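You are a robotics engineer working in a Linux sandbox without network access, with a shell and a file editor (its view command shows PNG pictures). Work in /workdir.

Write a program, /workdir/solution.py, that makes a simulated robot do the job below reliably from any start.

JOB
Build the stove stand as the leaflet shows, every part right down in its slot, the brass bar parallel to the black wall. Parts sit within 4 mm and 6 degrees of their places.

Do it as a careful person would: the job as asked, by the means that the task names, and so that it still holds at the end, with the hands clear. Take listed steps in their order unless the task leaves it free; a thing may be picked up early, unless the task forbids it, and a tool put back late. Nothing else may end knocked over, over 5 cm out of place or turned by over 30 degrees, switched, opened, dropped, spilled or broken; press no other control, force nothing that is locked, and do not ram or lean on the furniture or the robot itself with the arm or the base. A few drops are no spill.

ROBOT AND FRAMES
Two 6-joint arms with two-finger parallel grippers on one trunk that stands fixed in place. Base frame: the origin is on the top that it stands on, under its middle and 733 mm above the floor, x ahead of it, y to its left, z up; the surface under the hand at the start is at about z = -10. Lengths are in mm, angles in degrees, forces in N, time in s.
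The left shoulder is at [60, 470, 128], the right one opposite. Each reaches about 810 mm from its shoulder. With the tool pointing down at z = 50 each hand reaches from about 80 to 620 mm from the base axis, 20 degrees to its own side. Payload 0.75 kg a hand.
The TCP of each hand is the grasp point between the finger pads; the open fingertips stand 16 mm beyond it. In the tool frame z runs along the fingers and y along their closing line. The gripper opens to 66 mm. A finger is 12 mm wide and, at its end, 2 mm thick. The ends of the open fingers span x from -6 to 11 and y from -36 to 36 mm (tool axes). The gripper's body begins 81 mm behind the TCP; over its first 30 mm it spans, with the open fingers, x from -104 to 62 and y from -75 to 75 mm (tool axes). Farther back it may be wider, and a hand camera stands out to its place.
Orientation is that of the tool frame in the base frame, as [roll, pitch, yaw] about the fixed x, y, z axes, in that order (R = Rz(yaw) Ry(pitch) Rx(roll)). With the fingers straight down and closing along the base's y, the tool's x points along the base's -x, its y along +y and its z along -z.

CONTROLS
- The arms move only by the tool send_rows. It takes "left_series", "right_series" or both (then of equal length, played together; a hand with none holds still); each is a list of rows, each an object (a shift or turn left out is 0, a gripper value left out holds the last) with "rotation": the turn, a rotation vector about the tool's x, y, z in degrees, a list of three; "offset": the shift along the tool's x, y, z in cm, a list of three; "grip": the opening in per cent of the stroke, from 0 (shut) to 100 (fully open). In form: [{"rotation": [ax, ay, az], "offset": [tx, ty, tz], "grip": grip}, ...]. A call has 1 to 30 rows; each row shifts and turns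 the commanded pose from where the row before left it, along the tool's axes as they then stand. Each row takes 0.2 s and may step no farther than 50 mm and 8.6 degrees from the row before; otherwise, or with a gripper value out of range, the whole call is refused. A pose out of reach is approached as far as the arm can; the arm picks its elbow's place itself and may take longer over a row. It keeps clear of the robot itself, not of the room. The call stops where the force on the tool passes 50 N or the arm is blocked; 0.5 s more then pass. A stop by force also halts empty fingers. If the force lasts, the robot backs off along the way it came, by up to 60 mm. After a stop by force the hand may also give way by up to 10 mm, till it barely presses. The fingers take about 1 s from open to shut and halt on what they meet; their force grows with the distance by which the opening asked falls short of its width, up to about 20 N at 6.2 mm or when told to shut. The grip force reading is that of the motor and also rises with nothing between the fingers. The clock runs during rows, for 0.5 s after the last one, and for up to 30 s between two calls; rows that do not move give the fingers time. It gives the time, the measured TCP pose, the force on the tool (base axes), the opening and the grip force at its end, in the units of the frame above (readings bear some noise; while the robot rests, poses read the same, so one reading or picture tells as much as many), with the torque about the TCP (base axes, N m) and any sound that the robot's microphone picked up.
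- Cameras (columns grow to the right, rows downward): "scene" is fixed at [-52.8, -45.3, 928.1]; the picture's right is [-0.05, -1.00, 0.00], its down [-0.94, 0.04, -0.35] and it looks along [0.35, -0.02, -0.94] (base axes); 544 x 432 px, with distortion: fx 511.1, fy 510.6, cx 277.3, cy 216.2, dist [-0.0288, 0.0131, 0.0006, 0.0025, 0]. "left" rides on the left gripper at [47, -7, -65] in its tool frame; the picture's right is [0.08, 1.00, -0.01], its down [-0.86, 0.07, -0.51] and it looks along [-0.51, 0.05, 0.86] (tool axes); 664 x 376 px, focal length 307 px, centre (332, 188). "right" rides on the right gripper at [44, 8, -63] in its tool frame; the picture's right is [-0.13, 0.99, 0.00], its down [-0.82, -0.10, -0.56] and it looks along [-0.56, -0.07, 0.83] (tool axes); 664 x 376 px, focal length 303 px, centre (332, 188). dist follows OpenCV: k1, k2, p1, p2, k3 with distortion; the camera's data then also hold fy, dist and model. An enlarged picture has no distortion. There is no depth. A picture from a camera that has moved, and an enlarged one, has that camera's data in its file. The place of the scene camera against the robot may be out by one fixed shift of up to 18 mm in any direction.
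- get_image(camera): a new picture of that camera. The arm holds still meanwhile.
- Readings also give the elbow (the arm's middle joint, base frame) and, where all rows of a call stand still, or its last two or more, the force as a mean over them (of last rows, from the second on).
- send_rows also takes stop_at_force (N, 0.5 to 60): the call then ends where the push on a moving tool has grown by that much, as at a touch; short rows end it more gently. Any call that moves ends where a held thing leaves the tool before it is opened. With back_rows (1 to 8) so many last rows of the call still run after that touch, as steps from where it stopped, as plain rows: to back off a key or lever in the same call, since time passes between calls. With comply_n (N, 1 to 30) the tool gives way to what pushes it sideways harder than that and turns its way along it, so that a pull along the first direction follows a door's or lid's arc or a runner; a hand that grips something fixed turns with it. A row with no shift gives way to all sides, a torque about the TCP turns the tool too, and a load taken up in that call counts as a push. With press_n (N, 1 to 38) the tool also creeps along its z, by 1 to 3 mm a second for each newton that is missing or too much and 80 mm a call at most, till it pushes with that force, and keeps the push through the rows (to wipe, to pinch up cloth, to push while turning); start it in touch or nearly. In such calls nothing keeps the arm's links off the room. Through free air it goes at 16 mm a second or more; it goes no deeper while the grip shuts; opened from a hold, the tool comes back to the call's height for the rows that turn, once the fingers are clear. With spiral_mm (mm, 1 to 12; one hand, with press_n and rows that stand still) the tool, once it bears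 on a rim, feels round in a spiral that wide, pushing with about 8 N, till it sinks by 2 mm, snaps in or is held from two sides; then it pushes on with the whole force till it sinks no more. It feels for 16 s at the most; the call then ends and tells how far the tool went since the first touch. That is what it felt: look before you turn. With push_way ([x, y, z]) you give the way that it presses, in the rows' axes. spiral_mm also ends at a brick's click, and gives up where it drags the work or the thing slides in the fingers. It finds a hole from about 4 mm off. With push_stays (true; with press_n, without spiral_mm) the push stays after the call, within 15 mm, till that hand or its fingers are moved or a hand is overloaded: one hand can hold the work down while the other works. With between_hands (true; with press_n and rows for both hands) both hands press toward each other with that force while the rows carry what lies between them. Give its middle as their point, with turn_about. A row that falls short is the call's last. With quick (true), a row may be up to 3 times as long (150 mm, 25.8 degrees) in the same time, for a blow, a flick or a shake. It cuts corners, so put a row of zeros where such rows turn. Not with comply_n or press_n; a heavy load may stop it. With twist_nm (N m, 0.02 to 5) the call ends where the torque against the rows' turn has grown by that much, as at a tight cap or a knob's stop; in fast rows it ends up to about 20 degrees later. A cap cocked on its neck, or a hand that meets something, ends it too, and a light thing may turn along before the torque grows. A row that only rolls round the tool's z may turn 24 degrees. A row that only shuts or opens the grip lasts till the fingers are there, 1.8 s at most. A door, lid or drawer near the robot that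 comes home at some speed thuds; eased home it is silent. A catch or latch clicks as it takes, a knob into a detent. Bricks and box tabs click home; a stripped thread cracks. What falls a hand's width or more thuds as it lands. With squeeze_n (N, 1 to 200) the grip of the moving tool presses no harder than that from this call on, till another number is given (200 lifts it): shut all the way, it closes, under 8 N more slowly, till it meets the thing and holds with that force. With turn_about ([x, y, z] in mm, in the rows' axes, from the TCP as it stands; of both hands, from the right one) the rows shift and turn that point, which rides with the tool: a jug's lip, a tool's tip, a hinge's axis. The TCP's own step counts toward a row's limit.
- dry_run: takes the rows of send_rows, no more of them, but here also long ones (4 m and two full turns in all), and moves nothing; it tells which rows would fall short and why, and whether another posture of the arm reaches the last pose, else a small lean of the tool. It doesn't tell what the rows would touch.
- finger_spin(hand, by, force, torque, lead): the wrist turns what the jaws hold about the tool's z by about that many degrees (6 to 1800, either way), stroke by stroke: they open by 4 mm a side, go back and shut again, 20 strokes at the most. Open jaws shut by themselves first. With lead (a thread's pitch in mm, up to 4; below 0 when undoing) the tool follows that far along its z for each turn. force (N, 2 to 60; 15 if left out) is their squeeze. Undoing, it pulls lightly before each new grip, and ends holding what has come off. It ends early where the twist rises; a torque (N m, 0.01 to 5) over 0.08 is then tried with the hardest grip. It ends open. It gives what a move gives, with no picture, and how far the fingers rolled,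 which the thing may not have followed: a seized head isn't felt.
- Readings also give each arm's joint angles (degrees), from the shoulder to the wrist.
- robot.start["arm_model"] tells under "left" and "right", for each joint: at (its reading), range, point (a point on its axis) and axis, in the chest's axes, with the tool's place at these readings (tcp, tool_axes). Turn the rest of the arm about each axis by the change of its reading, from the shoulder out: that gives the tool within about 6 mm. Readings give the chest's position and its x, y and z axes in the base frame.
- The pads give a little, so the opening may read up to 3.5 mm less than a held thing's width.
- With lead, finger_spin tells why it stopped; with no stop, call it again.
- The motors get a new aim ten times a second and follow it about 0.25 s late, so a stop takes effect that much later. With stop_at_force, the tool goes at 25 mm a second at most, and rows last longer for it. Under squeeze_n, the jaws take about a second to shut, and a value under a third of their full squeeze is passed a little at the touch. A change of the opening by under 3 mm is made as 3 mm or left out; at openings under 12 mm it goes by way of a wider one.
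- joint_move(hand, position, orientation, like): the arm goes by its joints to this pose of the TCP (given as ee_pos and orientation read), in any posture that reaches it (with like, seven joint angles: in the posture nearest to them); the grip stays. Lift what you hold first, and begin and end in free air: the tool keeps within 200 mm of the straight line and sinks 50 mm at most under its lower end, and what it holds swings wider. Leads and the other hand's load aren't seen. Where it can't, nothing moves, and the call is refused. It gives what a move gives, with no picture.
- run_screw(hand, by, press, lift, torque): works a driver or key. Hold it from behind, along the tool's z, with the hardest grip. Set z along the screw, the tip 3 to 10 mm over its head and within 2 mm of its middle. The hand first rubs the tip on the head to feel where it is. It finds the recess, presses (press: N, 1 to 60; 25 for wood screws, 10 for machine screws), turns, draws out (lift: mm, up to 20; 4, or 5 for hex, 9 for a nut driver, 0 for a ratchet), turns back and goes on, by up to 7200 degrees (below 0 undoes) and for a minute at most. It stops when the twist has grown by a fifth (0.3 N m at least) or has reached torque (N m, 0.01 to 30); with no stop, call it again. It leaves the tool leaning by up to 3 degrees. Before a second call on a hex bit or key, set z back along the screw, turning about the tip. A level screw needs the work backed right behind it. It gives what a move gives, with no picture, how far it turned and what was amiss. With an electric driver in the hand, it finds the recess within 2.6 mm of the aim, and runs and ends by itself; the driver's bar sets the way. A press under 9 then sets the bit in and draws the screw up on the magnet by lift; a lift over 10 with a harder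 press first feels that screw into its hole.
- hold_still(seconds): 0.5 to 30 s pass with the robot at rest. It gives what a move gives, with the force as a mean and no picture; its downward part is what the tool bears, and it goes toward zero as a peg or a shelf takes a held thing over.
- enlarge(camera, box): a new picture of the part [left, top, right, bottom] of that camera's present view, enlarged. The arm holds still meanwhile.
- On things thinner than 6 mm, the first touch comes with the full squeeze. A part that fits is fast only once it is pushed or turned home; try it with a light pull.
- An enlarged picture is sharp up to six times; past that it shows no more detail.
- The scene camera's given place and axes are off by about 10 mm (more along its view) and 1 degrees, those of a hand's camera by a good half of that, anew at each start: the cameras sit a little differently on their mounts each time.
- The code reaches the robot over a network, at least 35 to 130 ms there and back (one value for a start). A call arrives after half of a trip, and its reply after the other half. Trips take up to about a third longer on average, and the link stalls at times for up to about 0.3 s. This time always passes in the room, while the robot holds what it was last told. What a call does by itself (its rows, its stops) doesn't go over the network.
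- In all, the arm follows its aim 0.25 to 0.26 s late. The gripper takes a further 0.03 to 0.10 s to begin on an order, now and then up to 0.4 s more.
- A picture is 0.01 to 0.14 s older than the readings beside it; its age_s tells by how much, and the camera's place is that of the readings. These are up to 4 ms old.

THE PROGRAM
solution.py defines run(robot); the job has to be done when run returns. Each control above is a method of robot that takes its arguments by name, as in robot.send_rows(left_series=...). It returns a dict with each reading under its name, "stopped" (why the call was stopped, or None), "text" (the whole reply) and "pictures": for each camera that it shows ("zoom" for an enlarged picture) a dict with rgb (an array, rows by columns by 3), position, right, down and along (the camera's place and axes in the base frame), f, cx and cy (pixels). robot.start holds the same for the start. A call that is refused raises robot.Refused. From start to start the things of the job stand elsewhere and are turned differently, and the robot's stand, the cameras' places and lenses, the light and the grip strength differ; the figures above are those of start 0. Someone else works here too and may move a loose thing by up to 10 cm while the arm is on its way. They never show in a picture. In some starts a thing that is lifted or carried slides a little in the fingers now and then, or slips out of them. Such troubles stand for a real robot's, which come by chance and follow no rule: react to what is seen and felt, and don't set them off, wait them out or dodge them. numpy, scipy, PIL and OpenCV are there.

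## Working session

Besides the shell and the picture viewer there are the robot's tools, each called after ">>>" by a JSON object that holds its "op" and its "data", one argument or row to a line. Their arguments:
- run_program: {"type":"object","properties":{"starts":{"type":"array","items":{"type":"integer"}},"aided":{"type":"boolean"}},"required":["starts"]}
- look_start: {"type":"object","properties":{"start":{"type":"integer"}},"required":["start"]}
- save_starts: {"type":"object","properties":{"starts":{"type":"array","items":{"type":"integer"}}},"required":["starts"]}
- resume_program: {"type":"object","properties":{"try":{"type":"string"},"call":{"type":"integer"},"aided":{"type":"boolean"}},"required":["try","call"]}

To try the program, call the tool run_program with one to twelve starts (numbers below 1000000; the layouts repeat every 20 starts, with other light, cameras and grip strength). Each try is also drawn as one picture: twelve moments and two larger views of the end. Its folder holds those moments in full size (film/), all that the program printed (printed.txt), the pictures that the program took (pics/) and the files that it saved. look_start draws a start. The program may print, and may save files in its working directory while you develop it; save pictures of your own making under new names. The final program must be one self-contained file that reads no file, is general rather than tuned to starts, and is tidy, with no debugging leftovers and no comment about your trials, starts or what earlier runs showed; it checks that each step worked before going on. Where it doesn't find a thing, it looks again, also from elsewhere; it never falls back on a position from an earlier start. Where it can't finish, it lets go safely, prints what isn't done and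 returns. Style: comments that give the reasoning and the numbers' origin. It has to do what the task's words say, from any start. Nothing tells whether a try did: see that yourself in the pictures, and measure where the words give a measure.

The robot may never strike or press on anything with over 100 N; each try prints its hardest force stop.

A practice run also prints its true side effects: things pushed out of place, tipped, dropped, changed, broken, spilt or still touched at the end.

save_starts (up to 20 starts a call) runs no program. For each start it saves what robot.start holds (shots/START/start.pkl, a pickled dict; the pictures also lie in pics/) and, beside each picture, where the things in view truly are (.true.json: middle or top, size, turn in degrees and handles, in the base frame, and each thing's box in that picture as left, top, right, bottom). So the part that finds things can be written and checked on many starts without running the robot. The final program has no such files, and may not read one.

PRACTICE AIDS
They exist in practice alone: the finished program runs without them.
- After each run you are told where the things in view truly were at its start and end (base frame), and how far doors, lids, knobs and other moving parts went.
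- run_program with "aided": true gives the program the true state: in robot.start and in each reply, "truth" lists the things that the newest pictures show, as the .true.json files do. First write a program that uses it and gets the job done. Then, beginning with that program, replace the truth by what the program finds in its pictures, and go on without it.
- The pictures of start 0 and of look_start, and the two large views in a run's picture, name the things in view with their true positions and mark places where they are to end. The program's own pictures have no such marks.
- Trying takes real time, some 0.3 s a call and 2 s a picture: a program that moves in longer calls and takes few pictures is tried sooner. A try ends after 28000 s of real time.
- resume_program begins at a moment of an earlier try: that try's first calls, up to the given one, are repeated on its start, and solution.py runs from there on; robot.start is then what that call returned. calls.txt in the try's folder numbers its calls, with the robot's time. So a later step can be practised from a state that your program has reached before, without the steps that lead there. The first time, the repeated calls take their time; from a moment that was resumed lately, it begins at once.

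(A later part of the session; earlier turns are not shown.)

```bash
cd /workdir && ls && cp -r src old/src035 && wc -l src/* && cat mk.sh && ls runs | tail -30
```

```text
__pycache__
bars.sh
data
dev
drops.sh
mk.sh
mont.py
old
pics
runs
shots
solution.py
src
start0
sumr.sh
tab.py
   342 src/a_geom.py
   188 src/b_vision.py
    82 src/bb_overhead.py
   279 src/c_arm.py
   209 src/d_scene.py
   282 src/e_survey.py
   304 src/f_handle.py
   106 src/g_drag.py
    98 src/h_rescue.py
   202 src/i_bar.py
   115 src/z_job.py
  2207 total
#!/bin/sh
# ./mk.sh [harness files...]
cd /workdir && cat src/*.py "$@" > solution.py && python3 -m py_compile solution.py && wc -l solution.py
033_start65
033_start66
033_start68
033_start69
033_start70
033_start78
034_start61
034_start62
034_start64
034_start65
034_start66
034_start67
034_start68
034_start69
034_start70
034_start72
034_start74
034_start78
035_start61
035_start63
035_start66
035_start68
035_start69
035_start71
035_start73
035_start75
035_start76
035_start77
035_start78
035_start79
```

```bash
cd /workdir && cat src/f_handle.py
```

```text
# ---------------------------------------------------------------- planning

# The part is first thought of as turned by one of its symmetries, so that y is the closing line.
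Plan = namedtuple("Plan", "cost arm part symmetry grip seat")


def effort(scene, arm, T, rise, hand, obstacles):
    """The cost of working at a tool pose that is reached from straight above."""
    strain = max(arm.strain(T), arm.strain(shift(z=rise) @ T))
    if strain > 1:
        return np.inf
    body = scene.room(GRIPPER_BODY.at(T), obstacles)
    if body < 5 or scene.room(hand.at(T), obstacles) < 0:
        return np.inf
    return 2 * strain ** 2 + max(0, 1 - body / 30) + 0.3 * (arm.inverse(T)[5] / np.pi) ** 2


def make_plan(scene, parts, seat, spins=None):
    """The easiest way to bring one of some like parts to a seat (foot's frame), or None."""
    hand = gripper_shape(min(STROKE, parts[0].width() + 12))
    seats = [seat @ R for R in spins or parts[0].turns]
    best = Plan(np.inf, *[None] * 5)
    for part in parts:
        obstacles, held = scene.obstacles(part), part.site in scene.arms
        symmetries = part.turns + part.flips
        rise = part.entry() + 8 if held else max(42, part.entry() + 20)
        options = [((0, inv(part.local)), part.site)] if held else product(part.grips(), scene.arms)
        for (cost, grip), arm in options:
            if cost >= best.cost:
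                continue
            picks = [0] if held else [
                effort(scene, arm, part.pose() @ R @ grip, 52, hand, obstacles) for R in symmetries]
            if cost + min(picks) >= best.cost:
                continue
            puts = [effort(scene, arm, scene.foot.pose() @ T @ grip, rise, hand, obstacles)
                    for T in seats]
            if cost + min(picks) + min(puts) < best.cost:
                best = Plan(cost + min(picks) + min(puts), arm, part, symmetries[np.argmin(picks)],
                            grip, seats[np.argmin(puts)])
    if best.arm: note("PLAN", best.part.name, best.arm.side, best.cost, np.arcsin(best.grip[2, 0]) / DEG)
    return best if best.arm else None


def watch(scene, plan):
    """Sends the free hand to where it sees the part over its seat, and a plate not edge-on."""
    arm, part, foot = scene.other(plan.arm), plan.part, scene.foot
    mouth = foot.pose() @ shift(z=part.entry() + 5) @ plan.seat
    busy = [gripper_shape(20).at(mouth @ plan.grip)]
    points, target = apply(mouth, part.shape.points[::5]), apply(mouth, part.height / 2 * Z)
    cover = [planes for shape in scene.obstacles(part) + busy for planes in shape.solids]
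    passes = [blend(plan.arm.pose(), shift(z=30) @ mouth @ plan.grip, k / 3) for k in range(4)]
    obstacles = scene.obstacles() + busy + [scene.limb(plan.arm, T) for T in passes]

    def merit(T):
        if arm.strain(T) > 0.9 or scene.room(scene.limb(arm, T), obstacles) < 30:
            return -np.inf
        sight = unit((T @ arm.mount)[:3, 3] - target)
        facing = abs(sight @ mouth[:3, 1]) + (len(part.turns) > 2)
        return (arm.would_see(T, points, cover) + min(facing, 0.55)
                + 0.5 * arm.would_see(T, foot.placed().points[::5]))

    middle = (target + foot.pose()[:3, 3] + 100 * Z) / 2
    choices = [arm.viewpoint(middle, far, lean, heading) for far, lean, heading
               in product((350, 430), (42, 30, 18), (0, -25, 25, -50, 50))] + [arm.folded(45)]
    merits, now = np.array([merit(T) for T in choices]), merit(arm.pose())
    note("watch", merits.max(), now)
    for k in np.argsort(-merits + 0.003 * np.arange(len(merits)))[:4]:
        if merits[k] > now + 0.15 and not scene.route(arm, choices[k])[1]:
            scene.travel(arm, choices[k])
            break


# ---------------------------------------------------------------- measuring at the work

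def locate(scene, arm, part):
    """Measures a part that is about to be picked, as this arm sees it."""
    base = part.site or part
    fit = scene.fit(base, scene.doubt(base, 6, 1.5), [scene.look(arm, [base, part], 20)])
    # From so near, a part that has shifted in its slot spoils much of its holder's fit.
    if fit.support < (0.4 if part.site else FOUND):
        raise scene.lose(base)
    base.put(fit.pose)
    if part.site:
        fit = scene.fit(part, PLAY[part.kind], [scene.look(arm, [part])])
        if fit.support < 0.5:
            raise scene.lose(part)
        part.put(fit.pose, base)


def both_views(scene, arm, part):
    """A picture from each hand, both placed by the stand as the first one sees it."""
    foot, views = scene.foot, []
    for eye in (arm, scene.other(arm)):
        view = scene.look(eye, [foot, part, *scene.on(foot)])
        for wider in (1, 3):
            fit = scene.fit(foot, wider * spread(2.5, 2.5, 1.5, .3, .3, .8), [view], without=part)
            if fit.support > FOUND:
                if not views:
                    foot.put(fit.pose)
                view.camera = foot.pose() @ inv(fit.pose) @ view.camera
                views.append(view)
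                break
    if not views:
        raise scene.lose(foot)
    return views


def between_pads(part):
    """A held part's pose in the tool frame, centred and squared up as the flat pads force it."""
    return twist(untwist(part.local @ part.grip) * (1, 0, 1, 0, 1, 0)) @ inv(part.grip)


def measure_held(scene, arm, part, views):
    """Measures how a part sits in the fingers. It may have slid down or swivelled in them."""
    guess = arm.pose() @ between_pads(part)
    sigma = spread(2.5, .7, 3, .8, 3, .01 if part.round else .8)
    depth = part.height - apply(inv(part.local), FINGERTIP)[2]
    fits = {slide: scene.fit(part, sigma, views, shift(z=-slide) @ guess)
            for slide in range(-8, max(1, int(depth)), 8)}
    fit = fits[max(fits, key=lambda slide: fits[slide].merit - 0.001 * abs(slide))]
    if fit.support < FOUND:
        fit = scene.fit(part, sigma * (3, 2, 3, 2, 6, 1), views, guess)
    if fit.support < 0.5 or not holds(arm, part):
        raise Trouble(f"the {part.name} doesn't show in the fingers")
    part.put(fit.pose, arm)
    note("grip", part.kind, d6(part.local @ part.grip), [round(f.support, 2) for f in fits.values()])


def mouth_of(scene, part, seat, views):
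    """The pose, in the foot's frame, at which a part begins to enter its seat.

    The parts that take it have some play in their own seats, so they are measured too.
    """
    mouth = shift(z=part.entry()) @ seat

    def tops(kind, axis):
        """The tops of the two parts of a kind that lie on an axis of the mouth, in its frame."""
        found = []
        for guide in scene.built:
            if guide.kind == kind and abs((inv(seat) @ guide.local)[1 - axis, 3]) < 20:
                fit = scene.fit(guide, spread(.6, .3, .3, .7, .7, 1), views)
                if fit.support > FOUND:
                    guide.put(fit.pose, scene.foot)
                found.append(apply(inv(mouth) @ guide.local, guide.height * Z))
        note("tops", kind, found)
        return sorted(found, key=lambda top: top[axis])

    if part.kind in ("wall", "bar"):
        a, b = tops("post" if part.kind == "wall" else "wall", 0)
        middle = (a + b) / 2
        if part.name == "brass bar":        # its lap has to line up with the other two notches
            middle[0] = np.mean(tops("wall", 1), axis=0)[0]
        if part.name == "steel bar":
            lap, = tops("bar", 0)
            middle[:2] = lap[0], (middle[1] + 2 * lap[1]) / 3
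        mouth = mouth @ pose(middle) @ turn(Z, np.arctan2(*(b - a)[1::-1]))
    if part.kind == "burner":
        dish, = (thing for thing in scene.built if thing.kind == "dish")
        mouth[:2, 3] = dish.local[:2, 3]
    return mouth


def seated(scene, part, seat, T):
    """Whether a part at T is well within the 4 mm and 6 degrees that the job allows."""
    errors = [inv(scene.foot.pose() @ seat @ R) @ T for R in part.turns]
    error = max(errors, key=np.trace)
    middle = part.height / 2 * Z
    turned = untwist(error)[3:] * (1, 1, not part.round)
    note("seated?", part.name, apply(error, middle) - middle, turned / DEG)
    return norm(apply(error, middle) - middle) < 3.2 and norm(turned) < 5 * DEG


# ---------------------------------------------------------------- picking and placing

def holds(arm, part):
    """Empty fingers shut to zero, and the pads give by up to 3.5 mm."""
    return max(0.25, part.width() - 3.5) < arm.gap() < part.width() + 2.5


def lower(arm, goal, most):
    """Goes straight down to a pose. A joint that sticks makes up for it later, hence the limit."""
    for _ in range(3):
        height = (arm.pose() - goal)[2, 3]
        if height > 2 and arm.force()[2] < 20:
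            arm.nudge(-min(height, most) * Z)


def pick(scene, plan):
    arm, part, grip = plan.arm, plan.part, plan.grip
    if part.site is arm:
        return
    part.local = part.local @ plan.symmetry
    # At this height the fingertips are just over the part's top.
    clear = part.placed().bounds[1][2] - apply(part.pose() @ grip, FINGERTIP)[2] + 6
    arm.open_to(STROKE)
    scene.travel(arm, shift(z=clear + 20) @ part.pose() @ grip)
    watch(scene, plan)
    arm.reach(shift(z=clear + 14) @ part.pose() @ grip)
    locate(scene, arm, part)
    goal = part.pose() @ grip
    arm.open_to(part.width() + 13)
    play = np.array([2.5, min(2, (arm.gap() - part.width()) / 3)])
    for _ in range(4):
        arm.reach(shift(z=clear) @ goal)
        if np.all(abs((arm.pose() - goal)[:2, 3] @ goal[:2, :2]) < play):
            break
    lower(arm, goal, clear)
    note("at", d6(inv(goal) @ arm.pose()))
    # Fingers too far down the dish or the burner would keep it out of its seat.
    error = (arm.pose() - goal)[:3, 3]
    if norm(error[:2]) > 6 or not (-2 if part.round else -10) < error[2] < 5:
        raise Trouble(f"the fingers don't get round the {part.name}")
    arm.open_to(0)
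    note("shut", d6(inv(goal) @ arm.pose()), arm.gap(), part.width())
    if not holds(arm, part):
        raise scene.lose(part)
    part.put(part.pose(), arm)
    part.grip = grip
    scene.rise(arm)


def release(scene, arm, part, site=None):
    arm.open_to(part.width() + 16)
    part.put(part.pose(), site)
    arm.lift(42)
    scene.rise(arm)
    arm.open_to(STROKE)


def insert(scene, plan, aside):
    """One try at bringing the part from over its seat, shifted a little aside, right down."""
    arm, part, seat = plan.arm, plan.part, plan.seat
    # The steel bar meets the brass bar's top before it gets to the notches.
    clear = (BAR_HEIGHT - NOTCH_DEPTH) * scene.scale * (part.name == "steel bar")
    arm.reach(shift(z=part.entry() + clear + 7) @ scene.foot.pose() @ seat @ inv(part.local))
    views = both_views(scene, arm, part)
    measure_held(scene, arm, part, views)
    mouth = pose(aside) @ scene.foot.pose() @ mouth_of(scene, part, seat, views)
    home = scene.foot.pose() @ seat

    def depth():
        return (mouth - part.pose())[2, 3]

    def misfit():
        reach, along, across = SLACK[part.kind]
        ends = np.outer((-reach, reach), X) * scene.scale
        return abs((apply(inv(mouth) @ part.pose(), ends) - ends)[:, :2] / (along, across)).max()

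    arm.align(shift(z=clear + 4) @ mouth @ inv(part.local), part.local[:3, 3], misfit)
    note("aligned", d6(inv(mouth) @ part.pose()), aside)
    arm.nudge((depth() - 7) * Z)
    note("ENTRY", part.kind, depth() > 3.3, d6(inv(mouth) @ part.pose()), arm.force())
    if depth() < 3.3:       # a part that stands on the rim lets the soft arm sink by up to 3 mm
        return False
    # All parts slide home by their own weight, and pressing would also pull the hand sideways.
    # The arm presses with about 1 N per mm, so short strokes keep a jam gentle.
    lag = 0
    while part.entry() - depth() > 2 and lag < 9:
        stroke, before = min(part.entry() - depth(), 22), depth()
        arm.nudge(-stroke * Z, 45)
        lag = max(0, lag + stroke - (depth() - before))
        note("down", d6(inv(mouth) @ part.pose()), part.entry(), lag, arm.force())
    if part.entry() - depth() > 3:
        return False
    for _ in range(3):      # nothing but the hand centres a bar along its notches
        if part.kind == "bar" and norm((home - part.pose())[:2, 3]) > 1.5:
            arm.nudge((home - part.pose())[:3, 3] * (1, 1, 0), 20)
            note("centre", d6(inv(home) @ part.pose()), arm.force())
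    # A part that is caught can slide or swivel in the fingers while the hand goes on down. Few of
    # its edges show now, so such a pose has to fit clearly better to be believed.
    views = both_views(scene, arm, part)
    down = scene.fit(part, PLAY[part.kind] / 3, views, home)
    free = scene.fit(part, spread(4, 1, 6, 1, 10, .01), views)
    note("home?", down.support, free.support)
    return down.support > max(0.4, free.support - 0.15) or seated(scene, part, seat, free.pose)


def place(scene, plan):
    arm, part, seat, foot = plan.arm, plan.part, plan.seat, scene.foot
    # The first look is from high enough for a part that has slid down in the fingers.
    over = shift(z=part.entry() + 32) @ foot.pose() @ seat @ inv(part.local)
    part.slots[foot] = seat
    scene.travel(arm, arm.within_reach(over, 1))
    watch(scene, plan)
    measure_held(scene, arm, part, both_views(scene, arm, part))
    # After a miss the hand is found aside. How much of that came before the touch isn't known.
    drift = np.zeros(3)
    for share in (0, 0.3, 0, 0.5, 0.15):
        if insert(scene, plan, -share * drift):
            break
        drift = np.clip(share * drift + (part.pose() - foot.pose() @ seat)[:3, 3], -4, 4) * (X + Y)
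        scene.rise(arm)
    else:
        if not part.flat:       # a new grip may do better
            set_aside(scene, part)
        raise Trouble(f"the {part.name} doesn't go in")
    release(scene, arm, part, foot)
    views = both_views(scene, arm, part)
    fit = scene.fit(part, 1.5 * PLAY[part.kind], views, foot.pose() @ seat)
    if fit.support < 0.5:
        raise scene.lose(part)
    part.put(fit.pose, foot)
```

```bash
cd /workdir && grep -n "red wall\|Trouble\|trouble" runs/035_start61/log.txt | head -40; cat runs/035_start61/printed.txt | tail -30; cat dev/h0.py
```

```text
94:[76]     red wall [-0.34 -0.08 -0.74  0.38  0.03  0.03] sup 0.94 641
95:[76]     red wall [-0.59  0.41 -0.99  0.6   0.23 -0.13] sup 0.91 635
96:[76]     red wall [-0.85  0.4  -0.85  0.25  0.22 -0.19] sup 0.72 387
432:[328] seated? red wall [ 93.89 392.78 -22.35] [  0.3    0.03 -32.92]
433:[328] PLAN red wall right 0.26 8.0
439:[334]     red wall [ 0.77  0.57 -0.44  0.13  0.07 -0.09] sup 0.76 108
446:[343]     red wall [-2.31 -0.78 -0.34 -0.31 -0.02 -1.72] sup 0.56 173
447:[343]     red wall [-2.05  0.16 -8.54  0.14 -0.37 -1.3 ] sup 0.73 249
448:[343]     red wall [-1.83 -0.36 -0.35  0.16 -0.42 -1.43] sup 0.74 249
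449:[343]     red wall [-1.97  0.28  7.38  0.27 -0.33 -1.23] sup 0.82 264
450:[343]     red wall [-1.16 -1.45  1.53 -0.54 -0.72 -1.19] sup 0.46 165
454:[346]     red wall [ 0.4  -0.44 -7.09 -0.06  0.04 -1.52] sup 0.66 221
455:[346]     red wall [ 0.34 -0.1   0.73 -0.04  0.09 -1.41] sup 0.69 234
456:[346]     red wall [ 0.35 -0.05  8.68 -0.04  0.12 -1.32] sup 0.75 235
457:[346]     red wall [ 1.22 -1.54 -0.47 -0.67 -0.65 -0.7 ] sup 0.47 158
472:[355]     red wall [-0.31 -0.06  0.8   0.94  0.02  0.06] sup 0.68 123
473:[355]     red wall [-1.73 -0.14 -0.25  0.18 -0.64  0.  ] sup 0.61 111
477:[361]     red wall [-0.26  0.47 -0.1  -0.12 -0.07 -0.51] sup 0.84 280
478:[361] seated? red wall [-0.31  0.56 -0.1 ] [-0.12 -0.07 -0.51]
480:[361] seated? red wall [-336.16  150.73  -18.93] [ 1.64  0.44 57.28]
481:[361] PLAN red wall right 0.2 8.0
487:[368]     red wall [ 1.04  0.12 -0.64  0.11  0.18 -0.03] sup 0.84 102
494:[376]     red wall [ 1.16 -0.31 -6.33 -0.16  0.51  0.31] sup 0.85 248
495:[376]     red wall [-0.63 -1.32  2.35  0.68  0.36  0.52] sup 0.91 267
496:[376]     red wall [ 0.89 -0.26  9.66 -0.17  0.52  0.32] sup 0.85 250
497:[376]     red wall [-1.31 -1.54  0.33 -0.85  1.85  0.35] sup 0.57 183
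498:[376]     red wall [-1.5  -1.5   8.92 -0.86  1.97  0.33] sup 0.57 183
502:[379]     red wall [-0.89  0.31 -7.85 -0.32 -0.    0.6 ] sup 0.88 242
503:[379]     red wall [-1.42 -0.28  0.44 -0.23  0.01  0.7 ] sup 0.83 241
504:[379]     red wall [-0.95  0.08  8.07 -0.26  0.01  0.59] sup 0.87 241
505:[379]     red wall [-2.22 -1.61  4.56 -0.88  0.41  0.77] sup 0.58 171
506:[379]     red wall [-2.42 -1.84  6.75 -0.68  0.35  0.81] sup 0.55 162
526:[393]     red wall [-0.01 -0.93 -0.62  0.24 -0.06  0.03] sup 0.67 72
527:[393]     red wall [-0.96 -0.53 -2.22 -0.28 -0.02 -0.  ] sup 0.84 91
529:[393] seated? red wall [-1.06 -2.12  2.81] [ 0.92 -0.04  1.3 ]
532:[399]     red wall [-5.84  0.01 -9.95 -0.35  3.02  0.21] sup 0.74 212
533:[399]     red wall [-5.55 -0.4  -1.77 -0.6   2.7   0.5 ] sup 0.77 230
534:[399]     red wall [-5.92 -0.21  5.95 -0.23  3.1   0.13] sup 0.72 209
535:[399]     red wall [-4.99 -0.71  1.47 -0.03  0.83  0.58] sup 0.55 166
536:[399]     red wall [-5.54 -1.01  7.78 -0.05  1.25  0.59] sup 0.55 173
Not done: the red wall doesn't show in the fingers.
Parts still to be fitted: red wall, red wall, black wall, brass bar, steel bar


# ---- dev harness
import pickle, time, os
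np.set_printoptions(precision=2,suppress=True,linewidth=220)
NAMES={'cast foot':'foot','priming dish':'dish','purple burner':'burner','grooved post':'post','vented wall':'red wall','port wall':'black wall','brass cross bar':'brass bar','steel cross bar':'steel bar','post holder':'post holder','plate holder':'plate holder','leaflet':'leaflet'}
def tpose(t): return shift(t['centre'][0],t['centre'][1],t['foot_top_z'][0])@turn(Z,t['yaw']*DEG)
CALLS=[0];TIME=[0]
def note(*a):
    with open('log.txt','a') as f: print(f'[{CALLS[0]}]',*[round(float(x),2) if isinstance(x,(float,np.floating)) else x for x in a],file=f)
def d6(T): return untwist(T)/spread(*[1]*6)
BEST={}
def show(tag,fit):
    note('   ',tag,d6(inv(fit.guess)@fit.pose),'sup',fit.support,fit.count)
    if BEST.get((CALLS[0],tag),-1)>fit.support: return
    BEST[CALLS[0],tag]=fit.support
    os.makedirs('ov',exist_ok=True)
    pl=fit.shape.at(fit.pose)
    for i,v in enumerate(fit.views):
        im=v.rgb.copy();ok=v.shows(pl.points,pl.solids+fit.cover)
        for u in v.project(pl.points[ok]).round().astype(int): im[u[1],u[0]]=(0,255,0)
        cv2.putText(im,f'{CALLS[0]} {tag} {fit.support:.2f}',(3,14),0,.5,(0,0,255),1)
        cv2.imwrite(f'ov/{CALLS[0]:04d}_{tag.replace(" ","_")}{i}.jpg',im[...,::-1],[cv2.IMWRITE_JPEG_QUALITY,90,cv2.IMWRITE_JPEG_SAMPLING_FACTOR,cv2.IMWRITE_JPEG_SAMPLING_FACTOR_444])
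class Wrap:
    def __init__(s,r): s._r=r;s.start=r.start;s.Refused=r.Refused
    def __getattr__(s,n):
        def f(**k):
            CALLS[0]+=1;r=getattr(s._r,n)(**k);TIME[0]=r.get('t',TIME[0])
            extra=[l for l in r['text'].split('\n') if any(w in l for w in('short','sound','heard','thud','click'))]
            if r.get('stopped') or extra: note('REPLY',r.get('t'),r.get('stopped'),extra)
            if r.get('truth'): TRUTH[:]=r['truth']
            return r
        return f
TRUTH=[]
def flat(sc):
    A={a:a.side for a in sc.arms}
    ref=lambda x:None if x is None else A[x] if x in A else sc.things.index(x)
    return dict(calls=CALLS[0],rd={k:v for k,v in sc.arms[0].readings.items() if k!='pictures'},arms=[{k:getattr(a,k) for k in('calibration','aim','lead','mount')} for a in sc.arms],
      things=[(t.name,t.scale,t.local,ref(t.site)) for t in sc.things],grips=[t.grip for t in sc.things],slots=[{ref(k):v for k,v in t.slots.items()} for t in sc.things],fx=[(f.points,f.directions,f.solids) for f in sc.fixtures[len(ROBOT_STANDS):]],scale=sc.scale,table=sc.table,
      lost=[ref(t) for t in sc.lost],built=[(ref(t),s) for t,s in sc.built.items()],steps=getattr(sc,'steps',None),truth=list(TRUTH))
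def checkpoint(sc):
    note('CHECKPOINT',len(sc.built),TIME[0]);pickle.dump(flat(sc),open(f'ck{CALLS[0]}.pkl','wb'))
def unflat(w,d):
    sc=Scene(w);CALLS[0]=d['calls']
    sc.arms[0].readings.update(d['rd'])
    for a,s in zip(sc.arms,d['arms']): a.__dict__.update(s)
    sc.things=[Thing(n,s,l) for n,s,l,_ in d['things']]
    for t,(*_,r) in zip(sc.things,d['things']): t.site=None if r is None else sc.things[r] if isinstance(r,int) else sc.arms[r=='right']
    for t,g in zip(sc.things,d.get('grips',[])): t.grip=g
    for t,g in zip(sc.things,d.get('slots',[])): t.slots={sc.things[k]:v for k,v in g.items()}
    sc.fixtures+=[Shape(*f) for f in d['fx']];sc.scale,sc.table=d['scale'],d['table'];sc.foot=sc.things[0]
    sc.lost=[sc.things[i] for i in d['lost']];sc.built={sc.things[i]:s for i,s in d['built']};sc.steps=d['steps']
    return sc
def restore(robot,path):
    w=Wrap(robot);w.start=dict(pickle.load(open(os.path.dirname(path)+'/start.pkl','rb')));pickle.dump(w.start,open('start.pkl','wb'))
    return unflat(w,pickle.load(open(path,'rb')))
def vflat(v): return dict(rgb=v.rgb,f=v.f,cx=v.centre[0]+.5,cy=v.centre[1]+.5),v.camera,v.fingers
class Quit(BaseException): pass
_run=run
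def run(robot):
    pickle.dump(robot.start,open('start.pkl','wb'))
    with suppress(Quit): _run(Wrap(robot))
```

```bash
cd /workdir && cat src/d_scene.py src/h_rescue.py src/z_job.py
```

```text
# ---------------------------------------------------------------- the workplace

class Thing:
    """A thing on the table, or one that rides on a site: the foot, a holder or a hand."""

    def __init__(self, name, scale, local, site=None):
        self.name, self.scale, self.local, self.site = name, scale, local, site
        self.grip = None        # the tool's pose in the thing's frame, as it was last taken
        self.slots = {}         # its place on each site that it came from or was brought to
        self.misses = []        # the poses at which it was expected and was not
        self.kind = name.split()[-1]
        self.shape = SHAPES[name].scaled(scale)
        self.height = self.shape.points[:, 2].max()
        self.round = self.kind in ("dish", "burner")
        self.flat = self.kind in ("wall", "bar")
        # The turns after which the thing is as before. A post's two ends are alike, too.
        self.turns = turns(12 if self.round else 4 if self.kind in ("foot", "post") else 2)
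        flip = about(self.height / 2 * Z, turn(X, np.pi))
        self.flips = [flip @ R for R in self.turns if self.kind == "post"]

    def pose(self):
        return self.site.pose() @ self.local if self.site else self.local

    def put(self, T, site=None):
        self.site, self.local = site, inv(site.pose()) @ T if site else T

    def placed(self):
        return self.shape.at(self.pose())

    def middle(self):
        return apply(self.pose(), self.height / 2 * Z)

    def lies(self):
        return bool(abs(self.pose()[2, 2]) < 0.7)

    def lying(self):
        """Its pose when it has fallen over, with its middle over the origin."""
        return shift(z=self.width() / 2) @ turn(X, 90 * DEG) @ shift(z=-self.height / 2)

    def entry(self):
        return ENTRY[self.kind] * self.scale

    def width(self):
        """Between the fingers."""
        half = {"post": POST_HALF, "burner": BURNER_RADIUS, "dish": 0.5}.get(self.kind, PLATE_HALF)
        return self.height if self.pinched() else 2 * half * self.scale

    def pinched(self):
        """Whether it is held from edge to edge."""
        return isinstance(self.site, Arm) and abs(self.grip[2, 1]) > 0.5

    def grips(self):
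        """The tool's poses in the part's frame, with a cost. It may pitch between the pads."""
        s, fallen = self.scale, self.lies() and not self.flat
        # Where the fingertips go: along, across, and how far below the top. The dish can be as
        # wide as the gripper opens, so it is taken by its rim. A bar is taken beside its lap.
        spots = {"dish": [(0, j * (DISH_RADIUS - 0.5) * s, 8 * s) for j in (-1, 1)],
                 "burner": [(0, 0, 19 * s)], "wall": [(0, 0, 30), (-18, 0, 20), (18, 0, 20)],
                 "post": [(0, 0, 30)] + [(0, 0, 18), (0, 0, 42)] * fallen,
                 "bar": [(i * 18, 0, 10.5 * s) for i in (-1, 1)]}[self.kind]
        # To stand a part up, the hand leans one way to take it and the other way to put it down.
        pitches, beyond = (range(50, 80, 7), 3) if fallen else (range(0, 49, 8), 0)
        for (x, y, depth), size in product(spots, pitches):
            for pitch in {size, -size}:
                grip = (shift(x, y, self.height - depth) @ turn(Y, pitch * DEG) @ DOWN
                        @ pose(beyond * Z - FINGERTIP))
                yield (max(0, abs(pitch - 3) - pitches[0]) / 25) ** 2 + (depth != spots[0][2]), grip


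class Scene:
    """What is known of the arms and the things, and how to move and look among them."""

    def __init__(self, robot):
        readings = dict(robot.start)
        self.arms = [Arm(robot, side, readings) for side in ("left", "right")]
        self.things, self.fixtures = [], list(ROBOT_STANDS)
        self.lost = []          # things whose pose is only where they were last
        self.steps = []         # the name and the seat of each part, in the leaflet's order
        self.built = {}         # the seat of each part that is done
        self.foot, self.scale, self.table = None, 1.0, -5.0

    def other(self, arm):
        return self.arms[arm is self.arms[0]]

    def nearest_arm(self, point):
        """The arm that is nearest to a point, unless it has its hand full."""
        return min(self.arms, key=lambda arm: (len(self.on(arm)), norm(point - arm.shoulder)))

    def on(self, site):
        return [thing for thing in self.things if thing.site is site]

    def supply(self, name):
        """The parts of a name to choose from. One that has left its holder has to come next."""
        parts = [thing for thing in self.things if thing.name == name and thing not in self.built]
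        return [part for part in parts if part.site in (None, self.foot, *self.arms)] or parts

    def lose(self, thing):
        """Notes that a thing has to be searched for, and gives the reason to stop the step."""
        thing.put(thing.pose())
        thing.misses.append(thing.pose())
        if thing not in self.lost:
            self.lost.append(thing)
        return Trouble(f"the {thing.name} isn't where it should be")

    # ---- keeping clear

    def hand(self, arm):
        """The gripper with what it holds, in the tool frame."""
        return sum((part.shape.at(part.local) for part in self.on(arm)), gripper_shape(arm.gap()))

    def limb(self, arm, T):
        """The hand and the forearm at a pose of the tool."""
        swing, lean, bend, *_ = arm.inverse(T)
        elbow = (pose(arm.shoulder) @ turn(Z, swing) @ turn(Y, lean) @ shift(z=arm.links[0])
                 @ turn(Y, bend))
        return self.hand(arm).at(T) + FOREARM.at(elbow)

    def obstacles(self, *without, bare=False):
        """The things' shapes and, unless bare, the fixtures' generous ones."""
        gone = {*without, *self.lost, *self.arms}
        things = [thing.placed() for thing in self.things if not {thing, thing.site} & gone]
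        return things if bare else self.fixtures + things

    def room(self, shape, obstacles):
        """How far a shape stays from the table and from the obstacles, up to 30 mm."""
        return min(shape.points[:, 2].min() - self.table, distance(shape, obstacles))

    def route(self, arm, goal):
        """The lowest way through free air to a pose, and whether the other arm is in that way."""
        start, hand, obstacles = arm.pose(), self.hand(arm), self.obstacles()
        # The arm strays by up to 22 mm; only at its ends may the way be tighter than that.
        enough = min(22, *(self.room(hand.at(T), obstacles) - 2 for T in (start, goal)))
        options = []
        for height in (0, 150, 200, 250, 300):
            route = [arm.within_reach(shift(z=height - T[2, 3]) @ T)
                     for T in (start, goal) if T[2, 3] < height] + [goal]
            knots = [arm.inverse(T) for T in [start] + route]
            way = [arm.forward(q) for a, b in zip(knots, knots[1:])
                   for q in np.linspace(a, b, 2 + int(abs(b - a) @ JOINT_LEVERS / 25))]
            rooms = [self.room(hand.at(T), obstacles) for T in way]
            options.append((min(*rooms, enough), height, route, way))
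            if min(rooms) >= enough and min(rooms[3:-3], default=22) >= 22:
                break
        room, height, route, way = max(options)
        partner = self.limb(self.other(arm), self.other(arm).pose())
        gaps = [distance(self.limb(arm, T), [partner]) for T in way[::2] + way[-1:]]
        note("route", arm.side, height, room, min(gaps))
        return route, min(gaps) < min(25, gaps[0] - 2)

    def travel(self, arm, goal):
        route, blocked = self.route(arm, goal)
        if blocked:
            partner = self.other(arm)
            partner.swing(*self.route(partner, partner.folded())[0])
        arm.swing(*route)
        if norm((arm.pose() - goal)[:3, 3]) > 45:
            raise Trouble(f"the {arm.side} arm didn't get through")

    def park(self, arm):
        if norm((arm.pose() - arm.folded())[:3, 3]) > 45:
            self.travel(arm, arm.folded())

    def rise(self, arm):
        """Goes straight up till the hand, with what it holds, is clear of everything."""
        for _ in range(4):
            if self.room(self.hand(arm).at(arm.pose()), self.obstacles()) < 10:
                arm.lift(42)

    # ---- looking

    def look(self, arm, things=(), margin=12):
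        points = np.vstack([thing.placed().points for thing in things]) if things else None
        view = arm.look(points, margin)
        partner = self.other(arm)
        view.fingers += gripper_shape(partner.gap()).at(inv(view.camera) @ partner.pose()).solids
        return view

    def face(self, arm, point, heading=0):
        """Takes a hand to where its camera looks down on the table around a point."""
        point = np.r_[point[:2], self.table]
        hand, obstacles, around = self.hand(arm), self.obstacles(), point + circle(125, 50, 24)

        def cost(T):
            return (3 * max(arm.strain(T), 0.85) - self.room(hand.at(T), obstacles) / 30
                    - min(arm.would_see(T, around), 0.9))

        choices = [arm.within_reach(arm.viewpoint(point, far, lean, heading + aside))
                   for aside, far, lean in product((0, 35, -35), (310, 380), (10, 25, -5, -20))]
        self.travel(arm, min(choices, key=cost))

    def doubt(self, thing, aside, yaw):
        """The spread of a loose thing's pose. One that has fallen onto another may lean."""
        axes = abs(thing.pose()[:3, :3].T)
        leans = thing.lies() and thing.middle()[2] > self.table + thing.width() / 2 + 7
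        height, tilt = (6, 9) if leans else (3, 0.6)
        return spread(*axes @ (aside, aside, height),
                      *axes @ (tilt, tilt, yaw) * (1, 1, 0.01 if thing.round else 1))

    def fit(self, thing, sigma, views, guess=None, without=None):
        """Fits a thing together with the parts that sit in it."""
        riders = [part for part in self.on(thing) if part is not without]
        shape = sum((part.shape.at(part.local).thinned(3) for part in riders), thing.shape)
        cover = [planes for other in self.things if other not in [thing, *riders, *self.lost]
                 for planes in other.placed().solids]
        fit = Fit(shape, thing.pose() if guess is None else guess, sigma, views, cover)
        show(thing.name, fit)
        return fit


# ---------------------------------------------------------------- when something goes wrong

def free_spots(scene, part):
    """Places on the bare table (foot's frame), those first that both arms reach best."""
    obstacles = scene.obstacles(part)
    spots = [shift(x, y, scene.table) for x in range(170, 451, 40) for y in range(-400, 401, 40)]
    spots.sort(key=lambda spot: max(norm(spot[:3, 3] - arm.shoulder) for arm in scene.arms))
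    return (inv(scene.foot.pose()) @ spot for spot in spots
            if distance(part.shape.at(spot), obstacles) >= 30)


def set_aside(scene, part):
    """Stands a part on the table: to let go of it, to right it, or to pass it to the other hand."""
    rests = [part.lying() @ R for R in part.turns] if part.pinched() else [np.eye(4)]
    spins = [R @ rest for R, rest in product(turns(12), rests)]
    plans = (make_plan(scene, [part], spot, spins) for spot in free_spots(scene, part))
    plan = min(islice(filter(None, plans), 5), key=lambda plan: plan.cost, default=None)
    if not plan:
        raise Trouble(f"no hand gets at the {part.name}")
    arm, spot = plan.arm, scene.foot.pose() @ plan.seat
    note("ASIDE", part.name, spot[:3, 3])
    pick(scene, plan)
    scene.travel(arm, arm.within_reach(shift(z=45) @ spot @ inv(part.local), 1))
    measure_held(scene, arm, part, [scene.look(arm, [part], 30)])
    for _ in range(2):      # the second approach makes up for the first one's error
        arm.reach(shift(z=12) @ spot @ inv(part.local))
    lower(arm, shift(z=-1) @ spot @ inv(part.local), 13)
    note("stood", d6(inv(spot) @ part.pose()), arm.force())
    release(scene, arm, part)
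    part.put(shift(*(part.pose() - spot)[:2, 3]) @ spot)


def recover(scene, thing):
    """Finds a lost thing again. A part may have slipped into its seat or back into its holder."""
    def way(site):
        return norm((site.pose() @ thing.slots[site] - thing.pose())[:2, 3])

    def promise(fit):
        """An empty slot can look like a plate, so it counts against a pose that it was in vain."""
        return fit.merit - 0.12 * sum(norm(apply(fit.pose - T, thing.height / 2 * Z)) < 12
                                      and abs(fit.pose[:3, 1] @ T[:3, 1]) > 0.8
                                      for T in thing.misses)

    sites = [site for site in sorted(thing.slots, key=way) if thing.flat or way(site) < 60]
    found = {}      # the fits, each with the site in whose slot it is
    for headings, site in product([(0, 45, -45)] + [(20, 80, -70)] * thing.flat, sites):
        views = look_round(scene, site, headings, 120 if thing.kind == "bar" else 50)
        for height in range(0, int(thing.entry()), 4):
            fit = scene.fit(thing, PLAY[thing.kind] * (2, .5, .5, .5, .5, 1), views,
                            shift(z=height) @ site.pose() @ thing.slots[site])
            if (fit.merit if thing.flat else promise(fit)) > FOUND:
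                found[fit] = site
        if thing.kind == "bar":
            found.update(dict.fromkeys(fallen_bars(scene, thing, site, views)))
        note("slot?", [(round(float(promise(fit)), 2), int(bool(s))) for fit, s in found.items()])
        if any(promise(fit) > 0.7 for fit in found):
            break
    if found:
        fit = max(found, key=promise)
        thing.put(fit.pose, found[fit])
        scene.lost.remove(thing)
    elif thing.flat:
        raise Trouble(f"the {thing.name} is nowhere that it could be picked up from")
    else:
        search(scene, thing)


def step_back(scene):
    """Gets both hands into free air after a step that failed."""
    for arm in scene.arms:
        with suppress(Trouble):
            for part in scene.on(arm):
                arm.open_to(0)
                if not holds(arm, part):
                    scene.lose(part)
                    arm.open_to(part.width() + 13)
                    arm.lift(42)        # it may still stand between the fingers
            if not scene.on(arm):
                arm.open_to(max(arm.gap() + 8, 15))
            scene.rise(arm)
            if not scene.on(arm):
                arm.open_to(STROKE)


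def persist(scene, step, *arguments):
    """Repeats a step till it works. Whatever has gone missing is searched for first."""
    for remaining in reversed(range(6)):
        try:
            while scene.lost:
                recover(scene, scene.lost[-1])
            return step(scene, *arguments)
        except Trouble as trouble:
            note("TROUBLE", trouble)
            step_back(scene)
            if not remaining:
                raise trouble


# ---------------------------------------------------------------- the job

def leaflet_steps(scene):
    """The leaflet's steps, as a part's name and its seat in the foot's frame.

    Among like parts the far seats come first, so that no hand has to reach over a finished one.
    The black wall goes on the side that faces the robot, and the brass bar runs parallel to it.
    """
    s, foot, sides = scene.scale, scene.foot.pose(), turns(4)

    def far_first(seats, arm):
        return sorted(seats, key=lambda seat: -norm((foot @ seat)[:3, 3] - arm.shoulder))

    posts = [R @ shift(SOCKET_OFFSET * s, SOCKET_OFFSET * s, SOCKET_FLOOR * s) for R in sides]
    front, *rest = sorted(sides, key=lambda R: (foot @ R)[0, 1])
    wall = shift(0, SOCKET_OFFSET * s, FOOT_TOP * s)
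    bar = front @ shift(z=(FOOT_TOP + WALL_HEIGHT - NOTCH_DEPTH) * s)
    seats = [shift(z=RECESS_FLOOR * s), shift(z=(RECESS_FLOOR + DISH_FLOOR) * s),
             *far_first(posts, scene.arms[0]), *far_first([R @ wall for R in rest], scene.arms[1]),
             front @ wall, bar, bar @ sides[1]]
    return list(zip(ORDER, seats))


def survey(scene):
    for arm in scene.arms:
        arm.reset_aim()
        arm.open_to(STROKE)
    persist(scene, calibrate)
    views = persist(scene, overview, ROUNDS[0])

    def find(name):
        thing = Thing(name, scene.scale, scene.foot.pose())
        scene.things.append(thing)
        scene.lost.append(thing)
        with suppress(Trouble):     # it stays lost then, and the next step searches on
            search(scene, thing, views)
        return thing

    holders = [find("plate holder"), find("post holder")]
    find_leaflet(scene, views)
    for holder in holders:
        persist(scene, stock, holder)
    find("burner")
    find("dish")


def settle_foot(scene):
    """The foot is moved for good once the dish and the burner are no longer in its way."""
    (name, seat), *later = leaflet_steps(scene)[len(scene.built):]
    if name == "post":
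        bring_foot_in_reach(scene, [(name, seat), *later])
    elif not make_plan(scene, scene.supply(name), seat):
        bring_foot_in_reach(scene, [(name, seat)])
    scene.steps = leaflet_steps(scene)


def add_part(scene, name, seat):
    part = scene.supply(name)[0]
    if part.kind == "bar":
        right_bar(scene, part, seat)
    if part.site in scene.arms or not seated(scene, part, seat, part.pose()):
        plan = make_plan(scene, scene.supply(name), seat)
        if not part.flat and (not plan or part.lies()):
            set_aside(scene, part)
            plan = make_plan(scene, [part], seat)
        if not plan:
            raise Trouble(f"no arm can bring the {name} to its place")
        part = plan.part
        pick(scene, plan)
        place(scene, plan)
        if not seated(scene, part, seat, part.pose()):
            raise Trouble(f"the {name} isn't right down in its place")
    part.put(part.pose(), scene.foot)
    scene.built[part] = seat


def inspect(scene):
    """Looks the whole stand over, as a later step may have disturbed an earlier part."""
    views, faults = look_round(scene, scene.foot), []
    for part, seat in scene.built.items():
        fit = scene.fit(part, PLAY[part.kind] / 2, views)
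        if fit.count > 50 and not (fit.support > 0.4 and seated(scene, part, seat, fit.pose)):
            faults.append(part.name)
    return faults


def build(scene):
    while len(scene.built) < len(ORDER):
        checkpoint(scene)
        if len(scene.built) <= ORDER.index("post"):     # the sockets are still free to pull by
            persist(scene, settle_foot)
        persist(scene, add_part, *scene.steps[len(scene.built)])
    faults = persist(scene, inspect)
    if faults:
        raise Trouble("no longer in place: " + ", ".join(faults))


def run(robot):
    scene = Scene(robot)
    try:
        survey(scene)
        build(scene)
        print("The stand is built.")
    except Trouble as trouble:
        print(f"Not done: {trouble}.")
        print("Parts still to be fitted:", ", ".join(ORDER[len(scene.built):]) or "none")
    for arm in scene.arms:
        with suppress(Trouble):
            for part in scene.on(arm):
                set_aside(scene, part)
    for arm in scene.arms:
        with suppress(Trouble):
            scene.park(arm)
```

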